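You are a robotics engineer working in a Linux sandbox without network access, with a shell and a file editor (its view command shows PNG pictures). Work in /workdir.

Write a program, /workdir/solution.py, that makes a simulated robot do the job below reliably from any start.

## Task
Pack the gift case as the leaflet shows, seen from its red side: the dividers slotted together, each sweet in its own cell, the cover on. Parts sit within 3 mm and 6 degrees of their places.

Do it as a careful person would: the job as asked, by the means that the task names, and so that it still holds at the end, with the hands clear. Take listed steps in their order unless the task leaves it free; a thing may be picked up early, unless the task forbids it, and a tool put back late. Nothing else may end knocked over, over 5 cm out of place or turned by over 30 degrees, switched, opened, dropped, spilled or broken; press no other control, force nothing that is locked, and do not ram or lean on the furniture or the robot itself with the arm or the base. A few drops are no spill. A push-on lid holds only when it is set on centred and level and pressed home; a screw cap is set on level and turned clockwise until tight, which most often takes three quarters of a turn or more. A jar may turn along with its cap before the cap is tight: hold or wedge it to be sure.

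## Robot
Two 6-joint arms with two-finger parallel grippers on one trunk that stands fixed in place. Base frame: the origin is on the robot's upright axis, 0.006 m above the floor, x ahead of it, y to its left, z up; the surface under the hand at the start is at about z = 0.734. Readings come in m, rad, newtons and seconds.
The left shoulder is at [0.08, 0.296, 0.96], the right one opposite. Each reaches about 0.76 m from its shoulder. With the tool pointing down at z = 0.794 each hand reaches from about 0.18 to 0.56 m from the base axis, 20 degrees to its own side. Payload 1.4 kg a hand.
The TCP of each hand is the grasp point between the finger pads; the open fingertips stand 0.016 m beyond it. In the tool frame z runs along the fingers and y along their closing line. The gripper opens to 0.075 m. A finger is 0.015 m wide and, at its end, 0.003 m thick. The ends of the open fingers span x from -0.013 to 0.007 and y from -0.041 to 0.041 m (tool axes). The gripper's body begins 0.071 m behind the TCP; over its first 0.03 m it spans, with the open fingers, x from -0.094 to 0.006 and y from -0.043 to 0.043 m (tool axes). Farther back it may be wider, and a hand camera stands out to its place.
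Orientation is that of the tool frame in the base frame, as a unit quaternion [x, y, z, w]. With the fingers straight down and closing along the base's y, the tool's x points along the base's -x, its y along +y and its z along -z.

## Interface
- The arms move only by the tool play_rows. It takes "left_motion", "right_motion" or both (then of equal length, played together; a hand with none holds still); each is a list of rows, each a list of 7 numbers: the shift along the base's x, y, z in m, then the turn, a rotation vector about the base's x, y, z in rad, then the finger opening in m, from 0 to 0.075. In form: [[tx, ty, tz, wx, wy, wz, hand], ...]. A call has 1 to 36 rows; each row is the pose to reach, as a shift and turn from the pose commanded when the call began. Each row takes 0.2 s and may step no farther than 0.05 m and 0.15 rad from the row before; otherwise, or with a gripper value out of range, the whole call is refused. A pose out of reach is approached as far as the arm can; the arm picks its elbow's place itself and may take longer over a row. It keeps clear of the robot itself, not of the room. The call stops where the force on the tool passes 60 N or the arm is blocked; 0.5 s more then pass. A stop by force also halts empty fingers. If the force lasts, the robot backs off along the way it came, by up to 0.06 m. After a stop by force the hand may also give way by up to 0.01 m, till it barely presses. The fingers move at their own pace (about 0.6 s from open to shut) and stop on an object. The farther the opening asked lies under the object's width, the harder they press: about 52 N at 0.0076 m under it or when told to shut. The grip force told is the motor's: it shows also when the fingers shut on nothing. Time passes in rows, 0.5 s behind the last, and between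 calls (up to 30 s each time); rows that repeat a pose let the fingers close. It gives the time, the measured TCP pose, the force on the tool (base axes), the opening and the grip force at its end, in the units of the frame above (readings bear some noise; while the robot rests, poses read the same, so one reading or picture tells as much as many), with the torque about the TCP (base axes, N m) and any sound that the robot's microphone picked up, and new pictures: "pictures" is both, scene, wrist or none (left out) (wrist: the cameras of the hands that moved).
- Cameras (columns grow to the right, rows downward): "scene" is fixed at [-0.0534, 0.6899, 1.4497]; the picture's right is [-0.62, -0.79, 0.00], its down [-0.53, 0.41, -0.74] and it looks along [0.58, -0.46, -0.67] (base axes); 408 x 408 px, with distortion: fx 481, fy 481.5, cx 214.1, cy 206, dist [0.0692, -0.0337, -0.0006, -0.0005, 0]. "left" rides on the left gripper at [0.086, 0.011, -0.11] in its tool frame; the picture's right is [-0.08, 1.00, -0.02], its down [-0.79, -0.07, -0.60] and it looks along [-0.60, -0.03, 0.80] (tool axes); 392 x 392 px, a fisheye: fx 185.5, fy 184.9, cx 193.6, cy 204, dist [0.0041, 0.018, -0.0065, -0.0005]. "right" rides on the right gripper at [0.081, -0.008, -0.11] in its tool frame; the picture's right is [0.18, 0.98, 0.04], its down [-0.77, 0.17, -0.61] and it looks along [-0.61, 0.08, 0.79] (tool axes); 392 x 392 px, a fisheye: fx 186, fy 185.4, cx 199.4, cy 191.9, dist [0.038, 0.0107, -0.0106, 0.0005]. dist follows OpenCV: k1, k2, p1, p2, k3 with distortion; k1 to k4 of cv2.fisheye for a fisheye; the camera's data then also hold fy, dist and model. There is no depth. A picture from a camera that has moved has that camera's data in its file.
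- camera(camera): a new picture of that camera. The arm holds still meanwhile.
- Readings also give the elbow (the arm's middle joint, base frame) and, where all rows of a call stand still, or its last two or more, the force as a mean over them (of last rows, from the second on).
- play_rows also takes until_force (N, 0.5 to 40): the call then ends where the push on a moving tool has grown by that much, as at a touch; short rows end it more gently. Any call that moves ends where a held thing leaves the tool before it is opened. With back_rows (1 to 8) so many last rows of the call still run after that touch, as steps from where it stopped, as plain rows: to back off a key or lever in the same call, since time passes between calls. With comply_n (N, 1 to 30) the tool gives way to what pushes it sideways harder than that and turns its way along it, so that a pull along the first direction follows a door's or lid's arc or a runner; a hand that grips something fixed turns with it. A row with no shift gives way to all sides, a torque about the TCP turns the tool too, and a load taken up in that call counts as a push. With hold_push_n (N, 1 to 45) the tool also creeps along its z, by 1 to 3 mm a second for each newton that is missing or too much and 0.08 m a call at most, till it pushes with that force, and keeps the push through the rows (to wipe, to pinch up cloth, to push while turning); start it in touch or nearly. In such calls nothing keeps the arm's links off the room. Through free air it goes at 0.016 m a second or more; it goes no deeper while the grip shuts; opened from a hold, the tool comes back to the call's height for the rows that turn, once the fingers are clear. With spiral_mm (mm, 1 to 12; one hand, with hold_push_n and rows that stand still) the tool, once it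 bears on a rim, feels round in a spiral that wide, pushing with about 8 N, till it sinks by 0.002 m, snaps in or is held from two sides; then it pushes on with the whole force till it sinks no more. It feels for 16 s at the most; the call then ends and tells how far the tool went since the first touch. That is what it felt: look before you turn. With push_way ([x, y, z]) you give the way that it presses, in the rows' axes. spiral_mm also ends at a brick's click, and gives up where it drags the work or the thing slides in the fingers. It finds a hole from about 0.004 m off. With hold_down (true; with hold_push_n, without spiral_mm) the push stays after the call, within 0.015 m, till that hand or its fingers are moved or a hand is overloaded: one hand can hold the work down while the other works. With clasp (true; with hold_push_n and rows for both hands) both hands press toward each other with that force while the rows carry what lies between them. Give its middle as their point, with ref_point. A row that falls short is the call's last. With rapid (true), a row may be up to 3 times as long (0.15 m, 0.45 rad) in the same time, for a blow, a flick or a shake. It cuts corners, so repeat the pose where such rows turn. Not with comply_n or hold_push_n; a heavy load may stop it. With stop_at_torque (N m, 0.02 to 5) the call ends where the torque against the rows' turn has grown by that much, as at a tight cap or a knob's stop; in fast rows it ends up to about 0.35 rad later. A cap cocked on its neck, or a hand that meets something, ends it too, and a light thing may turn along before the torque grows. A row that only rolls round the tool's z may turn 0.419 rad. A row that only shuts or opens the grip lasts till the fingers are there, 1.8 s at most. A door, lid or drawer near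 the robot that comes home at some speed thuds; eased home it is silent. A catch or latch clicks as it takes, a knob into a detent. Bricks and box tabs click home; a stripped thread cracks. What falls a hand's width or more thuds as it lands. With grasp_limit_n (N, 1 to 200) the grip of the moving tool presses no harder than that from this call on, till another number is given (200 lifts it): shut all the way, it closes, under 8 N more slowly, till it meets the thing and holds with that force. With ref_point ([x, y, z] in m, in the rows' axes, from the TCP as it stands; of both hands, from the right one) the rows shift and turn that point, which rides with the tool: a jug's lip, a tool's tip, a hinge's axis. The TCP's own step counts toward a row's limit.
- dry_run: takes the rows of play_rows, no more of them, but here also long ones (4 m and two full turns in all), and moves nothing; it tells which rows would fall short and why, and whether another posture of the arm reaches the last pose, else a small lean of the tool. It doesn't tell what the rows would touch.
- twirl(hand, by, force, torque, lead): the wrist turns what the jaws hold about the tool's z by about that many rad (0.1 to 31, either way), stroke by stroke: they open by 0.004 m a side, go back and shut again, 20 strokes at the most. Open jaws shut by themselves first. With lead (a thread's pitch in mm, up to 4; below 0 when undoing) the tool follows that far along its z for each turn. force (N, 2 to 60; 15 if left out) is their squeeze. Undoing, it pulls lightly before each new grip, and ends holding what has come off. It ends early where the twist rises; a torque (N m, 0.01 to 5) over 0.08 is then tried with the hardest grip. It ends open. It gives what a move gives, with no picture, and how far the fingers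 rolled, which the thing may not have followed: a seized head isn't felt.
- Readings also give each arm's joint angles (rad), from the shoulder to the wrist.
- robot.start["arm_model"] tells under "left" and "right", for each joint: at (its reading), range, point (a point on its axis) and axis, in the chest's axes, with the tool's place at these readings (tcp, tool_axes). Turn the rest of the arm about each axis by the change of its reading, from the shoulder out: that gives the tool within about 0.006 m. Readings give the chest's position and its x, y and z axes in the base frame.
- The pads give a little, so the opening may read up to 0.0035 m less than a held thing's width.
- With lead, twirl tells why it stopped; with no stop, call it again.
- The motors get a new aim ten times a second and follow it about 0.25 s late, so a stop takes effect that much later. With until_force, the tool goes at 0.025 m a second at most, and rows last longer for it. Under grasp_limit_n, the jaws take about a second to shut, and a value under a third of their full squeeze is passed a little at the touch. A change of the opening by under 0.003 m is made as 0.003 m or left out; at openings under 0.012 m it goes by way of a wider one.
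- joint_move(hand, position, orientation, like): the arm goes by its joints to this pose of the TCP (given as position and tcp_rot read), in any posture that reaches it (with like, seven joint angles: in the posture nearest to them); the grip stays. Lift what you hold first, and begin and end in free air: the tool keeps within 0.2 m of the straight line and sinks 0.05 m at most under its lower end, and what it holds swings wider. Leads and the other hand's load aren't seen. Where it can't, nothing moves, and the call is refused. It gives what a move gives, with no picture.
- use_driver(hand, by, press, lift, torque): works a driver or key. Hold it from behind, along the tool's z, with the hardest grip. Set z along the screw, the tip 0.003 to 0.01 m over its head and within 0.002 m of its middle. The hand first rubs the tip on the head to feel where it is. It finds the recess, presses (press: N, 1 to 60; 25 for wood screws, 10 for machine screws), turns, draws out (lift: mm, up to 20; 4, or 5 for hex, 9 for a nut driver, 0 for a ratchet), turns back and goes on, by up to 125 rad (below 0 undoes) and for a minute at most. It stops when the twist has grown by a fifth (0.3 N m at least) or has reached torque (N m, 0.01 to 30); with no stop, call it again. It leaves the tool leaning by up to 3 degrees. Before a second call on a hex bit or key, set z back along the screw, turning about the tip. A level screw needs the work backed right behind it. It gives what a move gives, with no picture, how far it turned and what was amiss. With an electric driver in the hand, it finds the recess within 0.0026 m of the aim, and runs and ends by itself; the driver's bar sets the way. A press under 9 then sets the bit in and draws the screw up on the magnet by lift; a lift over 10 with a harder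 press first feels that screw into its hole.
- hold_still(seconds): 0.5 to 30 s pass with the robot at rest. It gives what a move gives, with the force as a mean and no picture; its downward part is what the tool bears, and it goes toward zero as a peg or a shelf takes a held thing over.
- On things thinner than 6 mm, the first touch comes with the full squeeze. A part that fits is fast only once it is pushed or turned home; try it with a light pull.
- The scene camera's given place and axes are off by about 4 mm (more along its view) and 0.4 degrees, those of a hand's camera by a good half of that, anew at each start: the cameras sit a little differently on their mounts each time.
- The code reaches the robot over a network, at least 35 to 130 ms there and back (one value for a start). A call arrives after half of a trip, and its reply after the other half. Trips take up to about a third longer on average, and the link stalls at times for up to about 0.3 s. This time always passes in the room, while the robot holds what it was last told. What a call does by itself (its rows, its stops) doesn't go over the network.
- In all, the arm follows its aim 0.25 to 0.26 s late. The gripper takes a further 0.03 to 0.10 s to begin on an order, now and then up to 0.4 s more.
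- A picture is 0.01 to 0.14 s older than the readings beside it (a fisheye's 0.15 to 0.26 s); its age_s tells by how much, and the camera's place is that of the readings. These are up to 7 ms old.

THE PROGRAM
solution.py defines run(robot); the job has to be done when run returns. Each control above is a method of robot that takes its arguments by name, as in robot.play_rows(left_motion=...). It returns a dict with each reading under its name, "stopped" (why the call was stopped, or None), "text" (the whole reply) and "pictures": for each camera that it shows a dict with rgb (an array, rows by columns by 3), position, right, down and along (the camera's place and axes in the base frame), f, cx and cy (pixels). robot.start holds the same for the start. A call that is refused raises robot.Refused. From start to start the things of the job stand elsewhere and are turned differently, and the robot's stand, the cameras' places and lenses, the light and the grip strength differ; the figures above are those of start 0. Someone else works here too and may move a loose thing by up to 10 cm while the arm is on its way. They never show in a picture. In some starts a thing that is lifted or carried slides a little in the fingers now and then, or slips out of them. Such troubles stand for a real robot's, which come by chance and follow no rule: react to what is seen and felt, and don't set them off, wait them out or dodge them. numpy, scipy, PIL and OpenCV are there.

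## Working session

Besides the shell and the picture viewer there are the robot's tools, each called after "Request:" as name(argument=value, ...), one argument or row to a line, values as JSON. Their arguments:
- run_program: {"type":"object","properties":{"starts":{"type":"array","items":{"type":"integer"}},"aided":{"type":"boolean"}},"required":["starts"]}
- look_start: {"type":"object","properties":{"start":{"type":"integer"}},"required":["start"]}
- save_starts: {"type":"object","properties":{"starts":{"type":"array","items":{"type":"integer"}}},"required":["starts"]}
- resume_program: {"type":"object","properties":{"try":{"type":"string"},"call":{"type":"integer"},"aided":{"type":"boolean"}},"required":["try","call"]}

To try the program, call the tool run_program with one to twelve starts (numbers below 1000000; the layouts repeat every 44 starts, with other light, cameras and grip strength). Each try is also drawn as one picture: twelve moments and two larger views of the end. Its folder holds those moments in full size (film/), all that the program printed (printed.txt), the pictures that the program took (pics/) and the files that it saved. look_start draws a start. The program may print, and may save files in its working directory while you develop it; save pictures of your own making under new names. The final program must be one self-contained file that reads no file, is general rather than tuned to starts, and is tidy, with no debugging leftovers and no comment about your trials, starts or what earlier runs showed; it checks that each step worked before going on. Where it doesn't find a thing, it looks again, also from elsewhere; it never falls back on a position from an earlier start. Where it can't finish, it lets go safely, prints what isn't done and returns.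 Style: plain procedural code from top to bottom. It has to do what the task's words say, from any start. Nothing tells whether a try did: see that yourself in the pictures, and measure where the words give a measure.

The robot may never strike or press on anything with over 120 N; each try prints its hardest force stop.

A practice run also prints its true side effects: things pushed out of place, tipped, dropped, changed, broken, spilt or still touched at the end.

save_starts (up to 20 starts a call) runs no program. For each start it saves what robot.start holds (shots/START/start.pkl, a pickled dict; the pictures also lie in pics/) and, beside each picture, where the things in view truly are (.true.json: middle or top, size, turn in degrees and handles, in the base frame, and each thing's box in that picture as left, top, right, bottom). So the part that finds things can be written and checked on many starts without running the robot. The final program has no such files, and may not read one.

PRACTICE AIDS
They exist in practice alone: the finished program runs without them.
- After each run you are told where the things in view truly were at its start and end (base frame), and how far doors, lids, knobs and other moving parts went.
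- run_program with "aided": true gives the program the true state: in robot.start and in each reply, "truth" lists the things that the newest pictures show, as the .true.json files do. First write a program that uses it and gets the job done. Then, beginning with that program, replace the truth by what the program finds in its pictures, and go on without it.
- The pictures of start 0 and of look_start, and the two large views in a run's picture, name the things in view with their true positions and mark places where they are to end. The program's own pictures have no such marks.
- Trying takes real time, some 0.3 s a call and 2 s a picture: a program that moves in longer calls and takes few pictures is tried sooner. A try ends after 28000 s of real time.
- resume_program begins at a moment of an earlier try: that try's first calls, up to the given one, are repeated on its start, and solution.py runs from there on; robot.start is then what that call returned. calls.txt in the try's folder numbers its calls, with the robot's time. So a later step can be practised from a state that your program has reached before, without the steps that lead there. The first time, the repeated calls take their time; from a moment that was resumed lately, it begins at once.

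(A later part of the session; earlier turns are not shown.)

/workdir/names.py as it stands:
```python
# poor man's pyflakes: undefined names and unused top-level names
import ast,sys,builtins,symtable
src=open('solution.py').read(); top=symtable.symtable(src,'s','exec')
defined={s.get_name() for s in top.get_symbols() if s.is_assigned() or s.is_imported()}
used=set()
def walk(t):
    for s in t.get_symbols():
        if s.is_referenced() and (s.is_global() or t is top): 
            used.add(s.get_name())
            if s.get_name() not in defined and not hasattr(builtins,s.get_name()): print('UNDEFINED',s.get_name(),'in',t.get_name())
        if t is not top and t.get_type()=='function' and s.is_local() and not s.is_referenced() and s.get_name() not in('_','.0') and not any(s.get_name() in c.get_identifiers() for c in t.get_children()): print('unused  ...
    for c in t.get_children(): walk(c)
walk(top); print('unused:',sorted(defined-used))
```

```bash
cd /workdir && ./build.sh dev x.py && python3 names.py | grep -v "unused local"; wc -l src/* x.py dbg.py; cat x.py; cat build.sh
```

```text
1750 solution.py
unused: []
    6 src/00_head.py
  171 src/10_geometry.py
  143 src/20_models.py
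  184 src/30_edges.py
  125 src/40_estimate.py
  183 src/50_motion.py
  116 src/60_search.py
  142 src/65_survey.py
  258 src/70_dividers.py
  210 src/80_sweets.py
  124 src/85_cover.py
   43 src/90_run.py
    9 x.py
   36 dbg.py
 1750 total
def TRUE(n,k=0): return DSTATE['truth'][n][k]
def INCASE(t):
    c=TRUE('gift case'); W=shift(*c['centre'][:2],c['foot_top_z'][0])@spin('z',(c['yaw']+90)*DEG); return carry(inverse(W),t['centre'])/(c['size'][0]/184)
def REL(names):
    if 'gift case' not in DSTATE['truth']: return []
    return [(t['name'][:5],INCASE(t).round().astype(int).tolist(),t['tilt']) for n in DSTATE['truth'] for t in DSTATE['truth'][n] if any(x in n for x in names) and abs(INCASE(t)).max()<100]
def NEAR(p):
    if 'gift case' not in DSTATE['truth']: return ''
    t=min([t for n in DSTATE['truth'] for t in DSTATE['truth'][n] if n[:3] in ('bee','pun','jam','rum','mar')],key=lambda t:np.linalg.norm(t['centre']-p)); return (t['name'][:5],INCASE(t).round(1).tolist(),t['tilt'])
#!/bin/bash
# build.sh dev [extra files] | final
cd /workdir
if [ "$1" = final ]; then cat src/[0-9]*.py | grep -v '^ *DEBUG(' > solution.py; else shift; cat src/[0-9]*.py "$@" dbg.py > solution.py; fi
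python3 -m py_compile solution.py && wc -l solution.py
```

```bash
cd /workdir && cat src/00_head.py src/10_geometry.py src/50_motion.py src/90_run.py
```

```text
import cv2
import numpy as np
from scipy.optimize import linear_sum_assignment
from scipy.spatial import ConvexHull
from scipy.spatial.transform import Rotation

# ---------------------------------------------------------------- rigid motions

MM = 0.001
DEG = np.pi / 180


def turn(v):
    return Rotation.from_rotvec(np.reshape(v, (-1, 3))).as_matrix().reshape(np.shape(v) + (3,))


def turn_vector(R):
    return Rotation.from_matrix(R.reshape(-1, 3, 3)).as_rotvec().reshape(R.shape[:-1])


def pose(R=np.eye(3), p=(0, 0, 0)):
    R, p = np.asarray(R), np.asarray(p)
    T = np.zeros(np.broadcast_shapes(R.shape[:-2], p.shape[:-1]) + (4, 4))
    T[..., :3, :3], T[..., :3, 3], T[..., 3, 3] = R, p, 1
    return T


def shift(x=0.0, y=0.0, z=0.0):
    return pose(p=np.stack(np.broadcast_arrays(x, y, z), -1))


def spin(axis, angle):
    """The turn about the x, y or z axis; angle may be an array."""
    i, j = {"x": (1, 2), "y": (2, 0), "z": (0, 1)}[axis]
    T = np.tile(np.eye(4), np.shape(angle) + (1, 1))
    T[..., i, i] = T[..., j, j] = np.cos(angle)
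    T[..., j, i] = np.sin(angle)
    T[..., i, j] = -np.sin(angle)
    return T


def inverse(T):
    R = np.swapaxes(T[..., :3, :3], -1, -2)
    return pose(R, -(R @ T[..., :3, 3:])[..., 0])


def carry(T, X):
    return np.asarray(X) @ T[:3, :3].T + T[:3, 3]


def from_six(x):
    return pose(turn(x[..., 3:6]), x[..., :3])


def to_six(T):
    return np.concatenate([T[..., :3, 3], turn_vector(T[..., :3, :3])], -1)


def unit(v):
    return v / (np.linalg.norm(v, axis=-1, keepdims=True) + 1e-12)


def wrap(angle, period=2 * np.pi):
    return (angle + period / 2) % period - period / 2


def pointing(yaw, pitch=0.0, lean=0.0):
    """The tool pointing down, its camera facing yaw, its fingers swung ahead by pitch and to the left by lean."""
    return spin("z", yaw) @ spin("x", lean) @ spin("y", np.pi - np.asarray(pitch))


# ---------------------------------------------------------------- cameras

def project(picture, X):
    k = picture["dist"]
    x, y, z = X[..., 0], X[..., 1], X[..., 2]
    if picture["model"] == "fisheye":
        r = np.hypot(x, y) + 1e-12
        t = np.arctan2(r, z)
        t2 = np.minimum(t * t, 2.2)
        s = t * (1 + t2 * (k[0] + t2 * (k[1] + t2 * (k[2] + t2 * k[3])))) / r
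        a, b = x * s, y * s
    else:
        x, y = x / np.maximum(z, MM), y / np.maximum(z, MM)
        r2 = np.minimum(x * x + y * y, 1)
        s = 1 + r2 * (k[0] + r2 * (k[1] + r2 * k[4]))
        a = x * s + 2 * k[2] * x * y + k[3] * (r2 + 2 * x * x)
        b = y * s + k[2] * (r2 + 2 * y * y) + 2 * k[3] * x * y
    return np.stack([picture["f"] * a + picture["cx"], picture["fy"] * b + picture["cy"]], -1)


def rays(picture, uv):
    """Unit directions, in the camera's axes, of the pixels of a hand's fisheye."""
    uv, k = np.asarray(uv, float), picture["dist"]
    a = (uv[..., 0] - picture["cx"]) / picture["f"]
    b = (uv[..., 1] - picture["cy"]) / picture["fy"]
    t = d = np.hypot(a, b) + 1e-12
    for _ in range(10):
        t2 = np.minimum(t * t, 2.2)
        t = d / (1 + t2 * (k[0] + t2 * (k[1] + t2 * (k[2] + t2 * k[3]))))
    return np.stack([a / d * np.sin(t), b / d * np.sin(t), np.cos(t)], -1)


def camera_pose(picture):
    U, _, V = np.linalg.svd(np.c_[picture["right"], picture["down"], picture["along"]])
    return pose(U @ V, picture["position"])


def sample(image, uv, method=cv2.INTER_LINEAR):
    if uv.size == 0:
        return np.zeros(uv.shape[:-1] + image.shape[2:], image.dtype)
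    grid = np.clip(uv, -9, 9999).reshape(len(uv), -1, 2).astype(np.float32)
    layers = image.reshape(image.shape[:2] + (-1,))
    values = [cv2.remap(layers[..., k], grid, None, method) for k in range(layers.shape[2])]
    return np.stack(values, -1).reshape(uv.shape[:-1] + image.shape[2:])


# ---------------------------------------------------------------- arm kinematics

# The wrist has to stay this far ahead to clear the robot's body.
BODY_FRONT = 0.228


def arm_links(start, hand):
    """Link lengths and joint limits, taken from the arm model."""
    model = start["arm_model"][hand]
    point, axis = np.array(model["point"]), np.array(model["axis"])
    tool = np.array(model["tool_axes"])
    wrist = point[5] + axis[5] * ((point[4] - point[5]) @ axis[5])
    upper, fore = point[3] - point[1], point[4] - point[3]
    limits = np.delete(np.array(model["range"]), 2, 0)
    return {
        "side": 1 if hand == "right" else -1,
        "root": np.r_[point[0, :2], start["chest position"][2] + point[1, 2]],
        "offset": np.linalg.norm((point[1] - point[0])[:2]),
        "upper": np.linalg.norm(upper),
        "fore": np.linalg.norm(fore),
        "crank": model["at"][3] - np.arccos(unit(upper) @ unit(fore)),
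        "wrist": np.linalg.norm(wrist - point[4]),
        "tcp": tool @ (np.array(model["tcp"]) - wrist) * [1, 0, 1],
        "low": limits[:, 0],
        "high": limits[:, 1],
    }


def tool_at(links, q):
    """Tool pose for joint angles (arrays of them too)."""
    q1, q2, q3, q4, q5, q6 = np.moveaxis(q, -1, 0)
    side = links["side"]
    angles = np.stack([q2, q2 + q3 - links["crank"], q2 + q3 + q4], -1)
    lengths = [links["upper"], links["fore"], links["wrist"]]
    return (shift(*links["root"]) @ spin("z", side * q1)
            @ shift(links["offset"] + np.sin(angles) @ lengths, 0, np.cos(angles) @ lengths)
            @ spin("y", angles[..., 2]) @ spin("x", side * (q5 - np.pi / 2)) @ spin("z", side * q6)
            @ shift(*links["tcp"]))


def joints_for(links, T):
    """Joint angles for tool poses, and the room (in m; 0.2 m to a radian) that is left to the nearest limit."""
    side = links["side"]
    wrist = T[..., :3, 3] - T[..., :3, :3] @ links["tcp"] - links["root"]
    azimuth = np.arctan2(wrist[..., 1], wrist[..., 0])
    R = spin("z", -azimuth) @ T
    pitch = np.arctan2(R[..., 0, 2], R[..., 2, 2]) % (2 * np.pi)
    q5 = np.pi / 2 - side * np.arcsin(np.clip(R[..., 1, 2], -1, 1))
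    q6 = side * np.arctan2(R[..., 1, 0], R[..., 1, 1])
    out = np.hypot(wrist[..., 0], wrist[..., 1]) - links["offset"] - links["wrist"] * np.sin(pitch)
    up = wrist[..., 2] - links["wrist"] * np.cos(pitch)
    a, b, span = links["upper"], links["fore"], np.hypot(out, up)
    bend = np.arccos(np.clip((span ** 2 - a * a - b * b) / (2 * a * b), -1, 1))
    q2 = np.arctan2(out, up) - np.arctan2(b * np.sin(bend), a + b * np.cos(bend))
    q3 = bend + links["crank"]
    q = np.stack([side * azimuth, q2, q3, pitch - q2 - q3, q5, q6], -1)
    room = 0.2 * np.minimum(q - links["low"], links["high"] - q).min(-1)
    return q, np.min([room, a + b - span, T[..., 0, 3] - 0.2 * T[..., 0, 2] - BODY_FRONT], 0)


# ---------------------------------------------------------------- moving and looking

# How far a joint's aim may lead it without moving it (rad), and the torque that it gives for more lead (N m / rad).
FRICTION = np.array([0.003, 0.008, 0.008, 0.008, 0.004, 0.004])
JOINT_STIFFNESS = np.array([80, 80, 80, 10, 10, 10])


class Trouble(Exception):
    """A step could not be done."""


def rows_of(arm, poses):
    aim = arm["aim"]
    turns = turn_vector(poses[:, :3, :3] @ aim[:3, :3].T)
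    return np.c_[poses[:, :3, 3] - aim[:3, 3], turns, np.full(len(poses), arm["opening"])].tolist()


def play(job, hand, path, opening=None, **options):
    """Moves a hand through these joint readings, one row each. Tells whether it got to the end."""
    arm, links = job[hand], job[hand]["links"]
    low = np.maximum(links["low"], [-9, -9, links["crank"] + 0.1, -9, -9, -9])
    run_up = np.linspace(aimed_joints(job, hand), path[0], int(abs(path[0] - aimed_joints(job, hand)).max() / 0.02) + 2)[1:-1]
    poses = tool_at(links, np.clip(np.r_[run_up, path, path[-1:]], low + 0.003, links["high"] - 0.003))
    arm["opening"] = arm["opening"] if opening is None else min(opening, 0.075)
    for part in np.array_split(poses, (len(poses) + 35) // 36):
        reply = job["robot"].play_rows(**{hand + "_motion": rows_of(arm, part)}, **options)
        note_readings(job, reply)
        DEBUG(job, hand, reply, part[-1])
        arm["aim"] = part[-1]
        arm["holding"] &= arm["width"] > 1 * MM and "left the tool" not in reply["text"]
        if reply["stopped"] or "out of reach" in reply["text"]:
            arm["aim"], arm["synced"] = read_pose(reply, hand), False
            return False
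    return True


def aimed_joints(job, hand):
    return joints_for(job[hand]["links"], job[hand]["aim"])[0]


def aimed_pose(job, hand):
    return tool_pose(job, hand, aimed_joints(job, hand))


def between(A, B, step):
    """Poses along the straight way from A to B, at most a step apart."""
    way, spun = B[:3, 3] - A[:3, 3], turn_vector(B[:3, :3] @ A[:3, :3].T)
    count = int(max(np.linalg.norm(way), 0.3 * np.linalg.norm(spun)) / step) + 1
    share = np.arange(1, count + 1)[:, None] / count
    return pose(turn(share * spun) @ A[:3, :3], A[:3, 3] + share * way)


def glide(job, hand, targets, step=0.012, **options):
    """Moves the tool along straight lines through the target poses."""
    corners = [aimed_pose(job, hand), *targets]
    poses = np.concatenate([between(A, B, step) for A, B in zip(corners, corners[1:])])
    return play(job, hand, joints_at(job, hand, poses)[0], **options)


def ease(job, hand, target):
    """Goes on slowly to a pose, leading the joints by as much as they trail now."""
    lead = aimed_joints(job, hand) - job[hand]["joints"]
    return play(job, hand, joints_at(job, hand, between(tool_pose(job, hand), target, 0.004))[0] + lead)


def rise(job, hand, height, step=0.006):
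    return glide(job, hand, [shift(z=height) @ tool_pose(job, hand)], step)


def grip(job, hand, opening, rows=4, **options):
    """Opens or shuts the fingers with the arm at rest."""
    play(job, hand, np.tile(aimed_joints(job, hand), (rows, 1)), opening, **options)


def seize(job, hand, force, thinnest, thickest, opening=0.0):
    """Shuts the fingers, and tells whether they came to rest on something of the expected thickness."""
    grip(job, hand, opening, 8, grasp_limit_n=force)
    job[hand]["holding"] = thinnest < job[hand]["width"] < thickest
    return job[hand]["holding"]


def let_go(job, hand, opening):
    """Takes the strain out of the joints, opens the fingers and draws them up."""
    arm = job[hand]
    eased = np.clip(aimed_joints(job, hand), arm["joints"] - FRICTION, arm["joints"] + FRICTION)
    play(job, hand, np.linspace(aimed_joints(job, hand), eased, 3))
    grip(job, hand, opening)
    arm["holding"], arm["load"] = False, []
    rise(job, hand, 0.05)


def travel(job, hand, target, **options):
    """Swings the arm by its joints, through free air, without sinking on the way."""
    arm = job[hand]
    if not arm["synced"]:
        here = tool_at(arm["links"], arm["joints"])
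        try:
            note_readings(job, job["robot"].joint_move(
                hand=hand, position=here[:3, 3].tolist(), orientation=Rotation.from_matrix(here[:3, :3]).as_quat().tolist(),
                like=np.insert(arm["joints"], 2, 0).tolist()))
            arm["aim"], arm["synced"] = here, True
        except job["robot"].Refused:
            pass
    first, last = aimed_joints(job, hand), joints_at(job, hand, target)[0]
    sketch = tool_at(arm["links"], np.linspace(first, last, 11))
    count = int(15 * np.linalg.norm(to_six(inverse(sketch[:-1]) @ sketch[1:]) / np.repeat([0.042, 0.13], 3), axis=1).max()) + 2
    share = np.arange(1, count + 1) / count
    share = share ** 2 * (3 - 2 * share)
    path = first + share[:, None] * (last - first)
    poses = tool_at(arm["links"], path)
    poses[:, 2, 3] = np.maximum(poses[:, 2, 3], np.interp(share, [0, 1], sketch[[0, -1], 2, 3]))
    raised, room = joints_for(arm["links"], poses)
    return play(job, hand, np.where(room[:, None] > 0, raised, path), **options)


def steer(job, hand, target, limits, tries=5):
    """Works the soft joints toward a pose until the tool is within so much of it, sideways, upward and in its turn."""
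    for attempt in range(tries + 1):
        tool = tool_pose(job, hand)
        off = target[:3, 3] - tool[:3, 3]
        errors = np.hypot(*off[:2]), abs(off[2]), np.linalg.norm(to_six(inverse(tool) @ target)[3:])
        if np.all(np.less(errors, limits)):
            return True
        wanted = joints_at(job, hand, target)[0]
        lead = np.clip(aimed_joints(job, hand) - wanted + 0.8 * (wanted - job[hand]["joints"]), -0.035, 0.035)
        if attempt == tries or not play(job, hand, (wanted + lead)[None]):
            return False


def look(job, hand):
    """A new picture from a hand's camera."""
    arm = job[hand]
    view = prepare(job["robot"].camera(camera=hand)["pictures"][hand], arm["mount"], arm["width"])
    view.update(hand=hand, joints=arm["joints"])
    DEBUG(job, view)
    return view


def park(job, hand):
    side = 1 if hand == "left" else -1
    spot = shift(0.25, 0.45 * side, 1.0) @ pointing(0.5 * side)
    if np.linalg.norm((tool_pose(job, hand) - spot)[:3, 3]) > 0.03:
        travel(job, hand, spot)


def make_way(job, hand):
    job["working"] = hand
    park(job, "left" if hand == "right" else "right")


def viewpoint(job, hand, point, distance, swing, least_slant):
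    """The tool pose within reach from which the camera looks most steeply at a point, clear of the fingers."""
    way = point - job[hand]["links"]["root"]
    slant, turned = (a.ravel() for a in np.meshgrid(np.arange(least_slant, 57, 4) * DEG, swing * np.array([1, 0.5, 0])))
    yaw = np.arctan2(way[1], way[0]) + turned
    eye = point + distance * np.c_[-np.sin(slant) * np.cos(yaw), -np.sin(slant) * np.sin(yaw), np.cos(slant)]
    tools = shift(*eye.T) @ pointing(yaw, slant - 12 * DEG) @ shift(*-job[hand]["mount"][:3, 3])
    room = joints_at(job, hand, tools)[1]
    if room.max() < 0.004 and distance < 0.5:
        return viewpoint(job, hand, point, distance + 0.04, swing, least_slant)
    return tools[np.argmin(slant - np.abs(turned) - 1000 * np.minimum(room, 0.004))]


def past_load(job, view):
    """The view without the pixels that the thing in the hand takes up."""
    arm, hidden = job[view["hand"]], np.zeros(view["free"].shape, np.uint8)
    for corners in arm["load"]:
        paint(hidden, view, carry(inverse(arm["mount"]), corners))
    return dict(view, free=view["free"] * (1 - cv2.dilate(hidden, np.ones((5, 5), np.uint8))))


def fit_held(job, view, model, held, stiffness):
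    """Fits a thing that is in or near the fingers; its poses are in tool axes."""
    mount, size = job[view["hand"]]["mount"], mm(job) / MM
    expected = inverse(mount) @ held
    expected[:3, 3] /= size
    loose = np.linalg.inv(np.linalg.inv(stiffness) + depth_doubt(model, expected))
    fit = fit_pose(view, model, expected, loose)
    DEBUG(job, view, fit, expected, "held")
    seen = expected @ from_six(np.linalg.solve(stiffness, loose @ to_six(inverse(expected) @ fit["pose"])))
    return dict(fit, pose=mount @ pose(seen[:3, :3], seen[:3, 3] * size))


# ---------------------------------------------------------------- the job

def pack_row(job, row):
    """Fills a row, beginning at the end away from the loose sweets."""
    tray = np.mean([sweet["point"] for sweet in job["sweets"]], 0)
    for column in sorted(range(3), key=lambda column: -np.linalg.norm(cell_point(job, (row, column)) - tray)):
        pack_sweet(job, (row, column), 1.7 * MM)


def check_packing(job):
    """Looks once more at all that later steps may have disturbed, and sets it right."""
    for number, (material, _) in enumerate(DIVIDER_SEATS):
        if material == GOLD:
            pack_divider(job, number)
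    for cell in np.ndindex(3, 3):
        pack_sweet(job, cell, 2.3 * MM)


def set_down(job, hand):
    """Lowers whatever a hand still holds until it touches, and lets go."""
    if job[hand]["holding"]:
        drop = tool_pose(job, hand)[2, 3] - job["state"][SLOT["table"]] - 0.025
        glide(job, hand, [shift(z=-drop) @ tool_pose(job, hand)], 0.004, until_force=5)
        let_go(job, hand, job[hand]["width"] + 0.012)


def run(robot):
    job = begin(robot)
    steps = [("finding the parts", survey, ())]
    steps += [(f"{'green' if seat[0] == GREEN else 'gold'} divider", pack_divider, (number,)) for number, seat in enumerate(DIVIDER_SEATS)]
    steps += [(f"{name} row of sweets", pack_row, (row,)) for row, name in ((2, "back"), (1, "middle"), (0, "front"))]
    steps += [("last check of the packing", check_packing, ()), ("cover", put_cover, ())]
    for done, (_, step, arguments) in enumerate(steps):
        DEBUG(job, "STEP", _)
        try:
            step(job, *arguments)
        except (Trouble, robot.Refused) as trouble:
            print(f"Stopped: {trouble}. Not done: {', '.join(name for name, _, _ in steps[done:])}.")
            break
    for hand in HANDS:
        set_down(job, hand)
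        park(job, hand)
    DEBUG(job, "END", REL([""]))
```

Request:
run_program(
  starts=[20,7,25,9,36,0,34,2],
  aided=true,
)

```text
start 20: the program crashed; ended at 1072 s after 542 calls; force stops 0; side effects: sweet cover is still touched; picture: runs/022_start20/film.png
truly, at the start (base frame, m): green divider middle [0.353, -0.297, 0.745], turned -89.0 degrees; gold divider middle [0.409, -0.296, 0.745], turned -89.0 degrees; green divider middle [0.381, -0.296, 0.745], turned -89.0 degrees; gold divider middle [0.437, -0.295, 0.745], turned -89.0 degrees; beehive sweet middle [0.554, 0.279, 0.749], turned -80.0 degrees; punch cake middle [0.497, 0.173, 0.747], turned 172.0 degrees; jam biscuit middle [0.402, 0.307, 0.745], turned -15.0 degrees; rum ball middle [0.546, 0.204, 0.748], turned 143.0 degrees; marzipan dome middle [0.456, 0.315, 0.748], turned 38.0 degrees; punch cake middle [0.452, 0.236, 0.747], turned -47.0 degrees; jam biscuit middle [0.395, 0.198, 0.745], turned 105.0 degrees; rum ball middle [0.391, 0.246, 0.748], turned -149.0 degrees; beehive sweet middle [0.45, 0.165, 0.749], turned -13.0 degrees; clear cover middle [0.553, -0.323, 0.752], turned -92.0 degrees; gift case middle [0.466, -0.061, 0.743], turned -90.0 degrees; divider rack middle [0.395, -0.296, 0.736], turned -89.0 degrees
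truly, at the end (base frame, m): green divider middle [0.494, -0.063, 0.744], turned -90.0 degrees; gold divider middle [0.468, -0.036, 0.744], turned 180.0 degrees; green divider middle [0.441, -0.062, 0.744], turned -90.0 degrees; gold divider middle [0.468, -0.089, 0.744], turned 180.0 degrees; beehive sweet middle [0.519, -0.01, 0.749], turned -125.0 degrees; punch cake middle [0.519, -0.061, 0.748], turned 143.0 degrees; jam biscuit middle [0.414, -0.011, 0.746], turned -60.0 degrees; rum ball middle [0.416, -0.062, 0.749], turned 113.0 degrees; marzipan dome middle [0.467, -0.061, 0.748], turned -7.0 degrees; punch cake middle [0.468, -0.117, 0.748], turned -84.0 degrees; jam biscuit middle [0.52, -0.114, 0.746], turned 60.0 degrees; rum ball middle [0.466, -0.009, 0.749], turned 179.0 degrees; beehive sweet middle [0.416, -0.114, 0.749], turned -34.0 degrees; clear cover middle [0.466, -0.063, 0.805], turned -89.0 degrees; gift case middle [0.467, -0.062, 0.743], turned -90.0 degrees; divider rack middle [0.395, -0.296, 0.736], turned -89.0 degrees
Traceback (most recent call last):
  File "solution.py", line 1747, in run
    try: _run(Spy(robot))
         ~~~~^^^^^^^^^^^^
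  File "solution.py", line 1698, in run
    step(job, *arguments)
    ~~~~^^^^^^^^^^^^^^^^^
  File "solution.py", line 1658, in put_cover
    lay_cover(job, hand, model, held, seat)
    ~~~~~~~~~^^^^^^^^^^^^^^^^^^^^^^^^^^^^^^
  File "solution.py", line 1636, in lay_cover
    move(job, hand, shift(z=height) @ on(job, "case", seat) @ inverse(held))
    ~~~~^^^^^^^^^^^^^^^^^^^^^^^^^^^^^^^^^^^^^^^^^^^^^^^^^^^^^^^^^^^^^^^^^^^^
  File "solution.py", line 685, in glide
    poses = np.concatenate([between(A, B, step) for A, B in zip(corners, corners[1:])])
                            ~~~~~~~^^^^^^^^^^^^
  File "solution.py", line 676, in between
    way, spun = B[:3, 3] - A[:3, 3], turn_vector(B[:3, :3] @ A[:3, :3].T)
                ~^^^^^^^
IndexError: too many indices for array: array is 1-dimensional, but 2 were indexed

start 7: the program crashed; ended at 910 s after 531 calls; force stops 0; side effects: sweet cover is still touched; picture: runs/022_start7/film.png
truly, at the start (base frame, m): green divider middle [0.435, -0.165, 0.751], turned -73.0 degrees; gold divider middle [0.496, -0.147, 0.751], turned -73.0 degrees; green divider middle [0.466, -0.156, 0.751], turned -73.0 degrees; gold divider middle [0.527, -0.138, 0.751], turned -73.0 degrees; beehive sweet middle [0.589, 0.484, 0.754], turned 118.0 degrees; punch cake middle [0.565, 0.294, 0.753], turned 136.0 degrees; jam biscuit middle [0.485, 0.36, 0.75], turned -79.0 degrees; rum ball middle [0.608, 0.339, 0.754], turned -33.0 degrees; marzipan dome middle [0.52, 0.496, 0.753], turned -108.0 degrees; punch cake middle [0.47, 0.452, 0.753], turned 14.0 degrees; jam biscuit middle [0.44, 0.408, 0.75], turned 146.0 degrees; rum ball middle [0.637, 0.391, 0.754], turned -64.0 degrees; beehive sweet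 middle [0.542, 0.386, 0.754], turned 44.0 degrees; clear cover middle [0.75, -0.217, 0.759], turned -78.0 degrees; divider rack middle [0.481, -0.152, 0.741], turned -73.0 degrees; gift case middle [0.583, 0.099, 0.749], turned -87.0 degrees
truly, at the end (base frame, m): green divider middle [0.611, 0.102, 0.75], turned -86.0 degrees; gold divider middle [0.579, 0.13, 0.75], turned 5.0 degrees; green divider middle [0.552, 0.098, 0.75], turned -86.0 degrees; gold divider middle [0.583, 0.07, 0.75], turned 4.0 degrees; beehive sweet middle [0.524, 0.038, 0.755], turned 66.0 degrees; punch cake middle [0.649, 0.114, 0.754], turned 155.0 degrees; jam biscuit middle [0.646, 0.044, 0.752], turned -86.0 degrees; rum ball middle [0.578, 0.161, 0.755], turned -42.0 degrees; marzipan dome middle [0.581, 0.1, 0.754], turned -161.0 degrees; punch cake middle [0.585, 0.042, 0.754], turned -39.0 degrees; jam biscuit middle [0.518, 0.157, 0.752], turned 131.0 degrees; rum ball middle [0.523, 0.096, 0.755], turned -94.0 degrees; beehive sweet middle [0.628, 0.172, 0.755], turned 31.0 degrees; clear cover middle [0.575, 0.095, 0.799], turned -86.0 degrees; gift case middle [0.582, 0.1, 0.749], turned -87.0 degrees; divider rack middle [0.481, -0.151, 0.741], turned -73.0 degrees
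Traceback (most recent call last):
  File "solution.py", line 1747, in run
    try: _run(Spy(robot))
         ~~~~^^^^^^^^^^^^
  File "solution.py", line 1698, in run
    step(job, *arguments)
    ~~~~^^^^^^^^^^^^^^^^^
  File "solution.py", line 1658, in put_cover
    lay_cover(job, hand, model, held, seat)
    ~~~~~~~~~^^^^^^^^^^^^^^^^^^^^^^^^^^^^^^
  File "solution.py", line 1636, in lay_cover
    move(job, hand, shift(z=height) @ on(job, "case", seat) @ inverse(held))
    ~~~~^^^^^^^^^^^^^^^^^^^^^^^^^^^^^^^^^^^^^^^^^^^^^^^^^^^^^^^^^^^^^^^^^^^^
  File "solution.py", line 685, in glide
    poses = np.concatenate([between(A, B, step) for A, B in zip(corners, corners[1:])])
                            ~~~~~~~^^^^^^^^^^^^
  File "solution.py", line 676, in between
    way, spun = B[:3, 3] - A[:3, 3], turn_vector(B[:3, :3] @ A[:3, :3].T)
                ~^^^^^^^
IndexError: too many indices for array: array is 1-dimensional, but 2 were indexed

start 25: the program crashed; ended at 1426 s after 717 calls; force stops 0; side effects: sweet cover is still touched; picture: runs/022_start25/film.png
truly, at the start (base frame, m): green divider middle [0.323, -0.102, 0.759], turned -107.0 degrees; gold divider middle [0.38, -0.119, 0.759], turned -107.0 degrees; green divider middle [0.351, -0.11, 0.759], turned -107.0 degrees; gold divider middle [0.408, -0.127, 0.759], turned -107.0 degrees; beehive sweet middle [0.534, -0.127, 0.762], turned -161.0 degrees; punch cake middle [0.66, -0.31, 0.76], turned 30.0 degrees; jam biscuit middle [0.649, -0.233, 0.758], turned -143.0 degrees; rum ball middle [0.597, -0.166, 0.761], turned 74.0 degrees; marzipan dome middle [0.579, -0.292, 0.761], turned 151.0 degrees; punch cake middle [0.545, -0.187, 0.76], turned 146.0 degrees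; jam biscuit middle [0.513, -0.256, 0.758], turned -170.0 degrees; rum ball middle [0.667, -0.146, 0.761], turned -139.0 degrees; beehive sweet middle [0.6, -0.219, 0.762], turned -12.0 degrees; clear cover middle [0.44, 0.373, 0.766], turned 7.0 degrees; divider rack middle [0.365, -0.115, 0.749], turned -107.0 degrees; gift case middle [0.458, 0.13, 0.756], turned -83.0 degrees
truly, at the end (base frame, m): green divider middle [0.486, 0.132, 0.758], turned -83.0 degrees; gold divider middle [0.455, 0.156, 0.758], turned 6.0 degrees; green divider middle [0.431, 0.127, 0.758], turned -84.0 degrees; gold divider middle [0.461, 0.102, 0.758], turned 6.0 degrees; beehive sweet middle [0.507, 0.191, 0.763], turned -115.0 degrees; punch cake middle [0.514, 0.135, 0.761], turned 74.0 degrees; jam biscuit middle [0.519, 0.081, 0.759], turned -109.0 degrees; rum ball middle [0.452, 0.184, 0.762], turned 112.0 degrees; marzipan dome middle [0.457, 0.13, 0.762], turned -164.0 degrees; punch cake middle [0.465, 0.076, 0.761], turned -176.0 degrees; jam biscuit middle [0.397, 0.179, 0.759], turned -124.0 degrees; rum ball middle [0.403, 0.123, 0.762], turned -56.0 degrees; beehive sweet middle [0.408, 0.069, 0.763], turned 33.0 degrees; clear cover middle [0.455, 0.133, 0.823], turned 7.0 degrees; gift case middle [0.458, 0.13, 0.756], turned -84.0 degrees; divider rack middle [0.363, -0.114, 0.749], turned -107.0 degrees
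Traceback (most recent call last):
  File "solution.py", line 1747, in run
    try: _run(Spy(robot))
         ~~~~^^^^^^^^^^^^
  File "solution.py", line 1698, in run
    step(job, *arguments)
    ~~~~^^^^^^^^^^^^^^^^^
  File "solution.py", line 1658, in put_cover
    lay_cover(job, hand, model, held, seat)
    ~~~~~~~~~^^^^^^^^^^^^^^^^^^^^^^^^^^^^^^
  File "solution.py", line 1636, in lay_cover
    move(job, hand, shift(z=height) @ on(job, "case", seat) @ inverse(held))
    ~~~~^^^^^^^^^^^^^^^^^^^^^^^^^^^^^^^^^^^^^^^^^^^^^^^^^^^^^^^^^^^^^^^^^^^^
  File "solution.py", line 685, in glide
    poses = np.concatenate([between(A, B, step) for A, B in zip(corners, corners[1:])])
                            ~~~~~~~^^^^^^^^^^^^
  File "solution.py", line 676, in between
    way, spun = B[:3, 3] - A[:3, 3], turn_vector(B[:3, :3] @ A[:3, :3].T)
                ~^^^^^^^
IndexError: too many indices for array: array is 1-dimensional, but 2 were indexed

start 9: the program crashed; ended at 1167 s after 611 calls; force stops 0; side effects: sweet cover is still touched; picture: runs/022_start9/film.png
truly, at the start (base frame, m): green divider middle [0.373, -0.323, 0.757], turned -111.0 degrees; gold divider middle [0.432, -0.345, 0.757], turned -111.0 degrees; green divider middle [0.402, -0.334, 0.757], turned -111.0 degrees; gold divider middle [0.461, -0.356, 0.757], turned -111.0 degrees; beehive sweet middle [0.504, 0.214, 0.76], turned 63.0 degrees; punch cake middle [0.496, 0.101, 0.758], turned 113.0 degrees; jam biscuit middle [0.453, 0.244, 0.756], turned -49.0 degrees; rum ball middle [0.536, 0.143, 0.76], turned -63.0 degrees; marzipan dome middle [0.44, 0.089, 0.759], turned 70.0 degrees; punch cake middle [0.459, 0.164, 0.758], turned 36.0 degrees; jam biscuit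 middle [0.376, 0.141, 0.756], turned -45.0 degrees; rum ball middle [0.42, 0.197, 0.76], turned -111.0 degrees; beehive sweet middle [0.566, 0.202, 0.76], turned -168.0 degrees; clear cover middle [0.616, -0.388, 0.765], turned -100.0 degrees; gift case middle [0.538, -0.111, 0.755], turned -93.0 degrees; divider rack middle [0.417, -0.34, 0.747], turned -111.0 degrees
truly, at the end (base frame, m): green divider middle [0.567, -0.113, 0.756], turned 87.0 degrees; gold divider middle [0.539, -0.081, 0.756], turned 176.0 degrees; green divider middle [0.508, -0.109, 0.756], turned -93.0 degrees; gold divider middle [0.536, -0.14, 0.756], turned 177.0 degrees; beehive sweet middle [0.597, -0.055, 0.761], turned 11.0 degrees; punch cake middle [0.596, -0.114, 0.76], turned 69.0 degrees; jam biscuit middle [0.482, -0.049, 0.758], turned -80.0 degrees; rum ball middle [0.48, -0.109, 0.761], turned -86.0 degrees; marzipan dome middle [0.536, -0.112, 0.76], turned 70.0 degrees; punch cake middle [0.534, -0.171, 0.76], turned -18.0 degrees; jam biscuit middle [0.592, -0.172, 0.758], turned -105.0 degrees; rum ball middle [0.539, -0.053, 0.761], turned -170.0 degrees; beehive sweet middle [0.476, -0.167, 0.761], turned 153.0 degrees; clear cover middle [0.529, -0.117, 0.808], turned -93.0 degrees; gift case middle [0.537, -0.111, 0.755], turned -93.0 degrees; divider rack middle [0.418, -0.34, 0.747], turned -111.0 degrees
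Traceback (most recent call last):
  File "solution.py", line 1747, in run
    try: _run(Spy(robot))
         ~~~~^^^^^^^^^^^^
  File "solution.py", line 1698, in run
    step(job, *arguments)
    ~~~~^^^^^^^^^^^^^^^^^
  File "solution.py", line 1658, in put_cover
    lay_cover(job, hand, model, held, seat)
    ~~~~~~~~~^^^^^^^^^^^^^^^^^^^^^^^^^^^^^^
  File "solution.py", line 1636, in lay_cover
    move(job, hand, shift(z=height) @ on(job, "case", seat) @ inverse(held))
    ~~~~^^^^^^^^^^^^^^^^^^^^^^^^^^^^^^^^^^^^^^^^^^^^^^^^^^^^^^^^^^^^^^^^^^^^
  File "solution.py", line 685, in glide
    poses = np.concatenate([between(A, B, step) for A, B in zip(corners, corners[1:])])
                            ~~~~~~~^^^^^^^^^^^^
  File "solution.py", line 676, in between
    way, spun = B[:3, 3] - A[:3, 3], turn_vector(B[:3, :3] @ A[:3, :3].T)
                ~^^^^^^^
IndexError: too many indices for array: array is 1-dimensional, but 2 were indexed

start 36: the program crashed; ended at 1474 s after 803 calls; force stops 0; side effects: sweet cover is still touched; picture: runs/022_start36/film.png
truly, at the start (base frame, m): green divider middle [0.414, -0.208, 0.752], turned -93.0 degrees; gold divider middle [0.472, -0.212, 0.752], turned -93.0 degrees; green divider middle [0.443, -0.21, 0.752], turned -93.0 degrees; gold divider middle [0.501, -0.213, 0.752], turned -93.0 degrees; beehive sweet middle [0.532, 0.439, 0.755], turned 33.0 degrees; punch cake middle [0.64, 0.411, 0.753], turned -130.0 degrees; jam biscuit middle [0.471, 0.44, 0.751], turned 179.0 degrees; rum ball middle [0.636, 0.33, 0.754], turned 112.0 degrees; marzipan dome middle [0.454, 0.296, 0.754], turned -180.0 degrees; punch cake middle [0.559, 0.256, 0.753], turned -107.0 degrees; jam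 biscuit middle [0.458, 0.362, 0.751], turned -166.0 degrees; rum ball middle [0.615, 0.247, 0.754], turned -63.0 degrees; beehive sweet middle [0.547, 0.334, 0.755], turned 171.0 degrees; clear cover middle [0.653, -0.279, 0.759], turned -76.0 degrees; divider rack middle [0.457, -0.211, 0.742], turned -93.0 degrees; gift case middle [0.598, 0.049, 0.749], turned -94.0 degrees
truly, at the end (base frame, m): green divider middle [0.623, 0.047, 0.751], turned -94.0 degrees; gold divider middle [0.598, 0.076, 0.751], turned -4.0 degrees; green divider middle [0.569, 0.051, 0.751], turned -94.0 degrees; gold divider middle [0.594, 0.022, 0.751], turned 176.0 degrees; beehive sweet middle [0.537, 0.0, 0.756], turned -27.0 degrees; punch cake middle [0.651, 0.046, 0.754], turned -139.0 degrees; jam biscuit middle [0.647, -0.009, 0.752], turned 126.0 degrees; rum ball middle [0.542, 0.054, 0.755], turned 64.0 degrees; marzipan dome middle [0.597, 0.049, 0.755], turned 140.0 degrees; punch cake middle [0.594, -0.005, 0.754], turned -120.0 degrees; jam biscuit middle [0.547, 0.108, 0.752], turned 144.0 degrees; rum ball middle [0.601, 0.103, 0.755], turned -94.0 degrees; beehive sweet middle [0.654, 0.1, 0.756], turned 162.0 degrees; clear cover middle [0.596, 0.038, 0.8], turned -5.0 degrees; gift case middle [0.597, 0.048, 0.749], turned -94.0 degrees; divider rack middle [0.455, -0.21, 0.742], turned -93.0 degrees
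Traceback (most recent call last):
  File "solution.py", line 1747, in run
    try: _run(Spy(robot))
         ~~~~^^^^^^^^^^^^
  File "solution.py", line 1698, in run
    step(job, *arguments)
    ~~~~^^^^^^^^^^^^^^^^^
  File "solution.py", line 1658, in put_cover
    lay_cover(job, hand, model, held, seat)
    ~~~~~~~~~^^^^^^^^^^^^^^^^^^^^^^^^^^^^^^
  File "solution.py", line 1636, in lay_cover
    move(job, hand, shift(z=height) @ on(job, "case", seat) @ inverse(held))
    ~~~~^^^^^^^^^^^^^^^^^^^^^^^^^^^^^^^^^^^^^^^^^^^^^^^^^^^^^^^^^^^^^^^^^^^^
  File "solution.py", line 685, in glide
    poses = np.concatenate([between(A, B, step) for A, B in zip(corners, corners[1:])])
                            ~~~~~~~^^^^^^^^^^^^
  File "solution.py", line 676, in between
    way, spun = B[:3, 3] - A[:3, 3], turn_vector(B[:3, :3] @ A[:3, :3].T)
                ~^^^^^^^
IndexError: too many indices for array: array is 1-dimensional, but 2 were indexed

start 0: the program ran to its end; ended at 1042 s after 564 calls; force stops 0; side effects: sweet marzipan broken; picture: runs/022_start0/film.png
truly, at the start (base frame, m): green divider middle [0.441, -0.13, 0.749], turned -83.0 degrees; gold divider middle [0.499, -0.123, 0.749], turned -83.0 degrees; green divider middle [0.47, -0.126, 0.749], turned -83.0 degrees; gold divider middle [0.528, -0.119, 0.749], turned -83.0 degrees; beehive sweet middle [0.296, 0.398, 0.752], turned 42.0 degrees; punch cake middle [0.481, 0.285, 0.751], turned 52.0 degrees; jam biscuit middle [0.392, 0.391, 0.749], turned -2.0 degrees; rum ball middle [0.312, 0.263, 0.752], turned 33.0 degrees; marzipan dome middle [0.342, 0.325, 0.752], turned 34.0 degrees; punch cake middle [0.37, 0.273, 0.751], turned -133.0 degrees; jam biscuit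 middle [0.454, 0.346, 0.749], turned 59.0 degrees; rum ball middle [0.458, 0.414, 0.752], turned 134.0 degrees; beehive sweet middle [0.402, 0.335, 0.752], turned 142.0 degrees; clear cover middle [0.68, -0.239, 0.756], turned 86.0 degrees; sweets tray middle [0.389, 0.344, 0.738], turned -82.0 degrees; divider rack middle [0.484, -0.125, 0.74], turned -83.0 degrees
truly, at the end (base frame, m): green divider middle [0.571, 0.092, 0.748], turned -84.0 degrees; gold divider middle [0.541, 0.115, 0.748], turned 7.0 degrees; green divider middle [0.517, 0.085, 0.748], turned -84.0 degrees; gold divider middle [0.547, 0.062, 0.748], turned -173.0 degrees; beehive sweet middle [0.296, 0.398, 0.752], turned 42.0 degrees; punch cake middle [0.598, 0.095, 0.752], turned 14.0 degrees; jam biscuit middle [0.392, 0.391, 0.749], turned -2.0 degrees; rum ball middle [0.312, 0.263, 0.752], turned 33.0 degrees; marzipan dome middle [0.416, 0.281, 0.752], turned 32.0 degrees; punch cake middle [0.55, 0.036, 0.752], turned -163.0 degrees; jam biscuit middle [0.604, 0.042, 0.75], turned 22.0 degrees; rum ball middle [0.458, 0.414, 0.752], turned 134.0 degrees; beehive sweet middle [0.592, 0.148, 0.753], turned 97.0 degrees; clear cover middle [0.68, -0.239, 0.756], turned 86.0 degrees; sweets tray middle [0.389, 0.344, 0.738], turned -82.0 degrees
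Stopped: a sweet could not be found, reached or set in its cell. Not done: middle row of sweets, front row of sweets, last check of the packing, cover.

start 34: the program ran to its end; ended at 1406 s after 678 calls; force stops 0; side effects: none; picture: runs/022_start34/film.png
truly, at the start (base frame, m): green divider middle [0.374, -0.379, 0.755], turned -76.0 degrees; gold divider middle [0.436, -0.364, 0.755], turned -76.0 degrees; green divider middle [0.405, -0.371, 0.755], turned -76.0 degrees; gold divider middle [0.466, -0.356, 0.755], turned -76.0 degrees; beehive sweet middle [0.578, 0.238, 0.758], turned -119.0 degrees; punch cake middle [0.588, 0.134, 0.757], turned 138.0 degrees; jam biscuit middle [0.509, 0.23, 0.755], turned 29.0 degrees; rum ball middle [0.639, 0.155, 0.758], turned -43.0 degrees; marzipan dome middle [0.663, 0.111, 0.757], turned 77.0 degrees; punch cake middle [0.487, 0.159, 0.757], turned 103.0 degrees; jam biscuit middle [0.525, 0.084, 0.755], turned 50.0 degrees; rum ball middle [0.637, 0.269, 0.758], turned 26.0 degrees; beehive sweet middle [0.552, 0.187, 0.758], turned -85.0 degrees; clear cover middle [0.63, -0.348, 0.763], turned -90.0 degrees; divider rack middle [0.42, -0.367, 0.745], turned -76.0 degrees; gift case middle [0.549, -0.113, 0.753], turned -93.0 degrees
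truly, at the end (base frame, m): green divider middle [0.578, -0.114, 0.754], turned 87.0 degrees; gold divider middle [0.551, -0.083, 0.754], turned -3.0 degrees; green divider middle [0.519, -0.112, 0.754], turned -93.0 degrees; gold divider middle [0.547, -0.143, 0.754], turned 177.0 degrees; beehive sweet middle [0.487, -0.169, 0.759], turned -153.0 degrees; punch cake middle [0.546, -0.171, 0.758], turned 95.0 degrees; jam biscuit middle [0.492, -0.052, 0.756], turned 0.0 degrees; rum ball middle [0.491, -0.11, 0.759], turned -65.0 degrees; marzipan dome middle [0.549, -0.114, 0.758], turned 69.0 degrees; punch cake middle [0.608, -0.116, 0.758], turned 49.0 degrees; jam biscuit middle [0.604, -0.175, 0.756], turned 5.0 degrees; rum ball middle [0.553, -0.054, 0.759], turned -6.0 degrees; beehive sweet middle [0.608, -0.058, 0.759], turned -70.0 degrees; clear cover middle [0.63, -0.348, 0.763], turned -90.0 degrees; divider rack middle [0.42, -0.368, 0.745], turned -76.0 degrees
Stopped: the cover could not be found, reached or seated. Not done: cover.

start 2: the program crashed; ended at 1582 s after 887 calls; force stops 0; side effects: sweet cover is still touched; picture: runs/022_start2/film.png
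truly, at the start (base frame, m): green divider middle [0.507, -0.271, 0.763], turned -82.0 degrees; gold divider middle [0.565, -0.263, 0.763], turned -82.0 degrees; green divider middle [0.536, -0.267, 0.763], turned -82.0 degrees; gold divider middle [0.594, -0.259, 0.763], turned -82.0 degrees; beehive sweet middle [0.477, 0.352, 0.766], turned 151.0 degrees; punch cake middle [0.606, 0.236, 0.765], turned -104.0 degrees; jam biscuit middle [0.545, 0.218, 0.763], turned -140.0 degrees; rum ball middle [0.444, 0.274, 0.766], turned 42.0 degrees; marzipan dome middle [0.402, 0.301, 0.765], turned 70.0 degrees; punch cake middle [0.533, 0.353, 0.765], turned -147.0 degrees; jam biscuit middle [0.46, 0.19, 0.763], turned -79.0 degrees; rum ball middle [0.552, 0.309, 0.766], turned 77.0 degrees; beehive sweet middle [0.511, 0.254, 0.766], turned -147.0 degrees; clear cover middle [0.727, -0.235, 0.771], turned -90.0 degrees; sweets tray middle [0.505, 0.279, 0.751], turned -65.0 degrees; divider rack middle [0.551, -0.265, 0.753], turned -82.0 degrees
truly, at the end (base frame, m): green divider middle [0.609, 0.018, 0.762], turned 94.0 degrees; gold divider middle [0.58, 0.043, 0.762], turned 4.0 degrees; green divider middle [0.554, 0.014, 0.762], turned 94.0 degrees; gold divider middle [0.583, -0.012, 0.762], turned 4.0 degrees; beehive sweet middle [0.532, -0.044, 0.767], turned 106.0 degrees; punch cake middle [0.637, 0.02, 0.766], turned -127.0 degrees; jam biscuit middle [0.523, 0.067, 0.764], turned -171.0 degrees; rum ball middle [0.58, 0.069, 0.767], turned 11.0 degrees; marzipan dome middle [0.582, 0.017, 0.766], turned 35.0 degrees; punch cake middle [0.584, -0.039, 0.766], turned 178.0 degrees; jam biscuit middle [0.64, -0.037, 0.764], turned -125.0 degrees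; rum ball middle [0.528, 0.012, 0.767], turned 33.0 degrees; beehive sweet middle [0.634, 0.073, 0.767], turned -161.0 degrees; clear cover middle [0.578, 0.01, 0.815], turned -86.0 degrees; gift case middle [0.582, 0.015, 0.761], turned -86.0 degrees; divider rack middle [0.548, -0.265, 0.753], turned -83.0 degrees
Traceback (most recent call last):
  File "solution.py", line 1747, in run
    try: _run(Spy(robot))
         ~~~~^^^^^^^^^^^^
  File "solution.py", line 1698, in run
    step(job, *arguments)
    ~~~~^^^^^^^^^^^^^^^^^
  File "solution.py", line 1658, in put_cover
    lay_cover(job, hand, model, held, seat)
    ~~~~~~~~~^^^^^^^^^^^^^^^^^^^^^^^^^^^^^^
  File "solution.py", line 1636, in lay_cover
    move(job, hand, shift(z=height) @ on(job, "case", seat) @ inverse(held))
    ~~~~^^^^^^^^^^^^^^^^^^^^^^^^^^^^^^^^^^^^^^^^^^^^^^^^^^^^^^^^^^^^^^^^^^^^
  File "solution.py", line 685, in glide
    poses = np.concatenate([between(A, B, step) for A, B in zip(corners, corners[1:])])
                            ~~~~~~~^^^^^^^^^^^^
  File "solution.py", line 676, in between
    way, spun = B[:3, 3] - A[:3, 3], turn_vector(B[:3, :3] @ A[:3, :3].T)
                ~^^^^^^^
IndexError: too many indices for array: array is 1-dimensional, but 2 were indexed
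```

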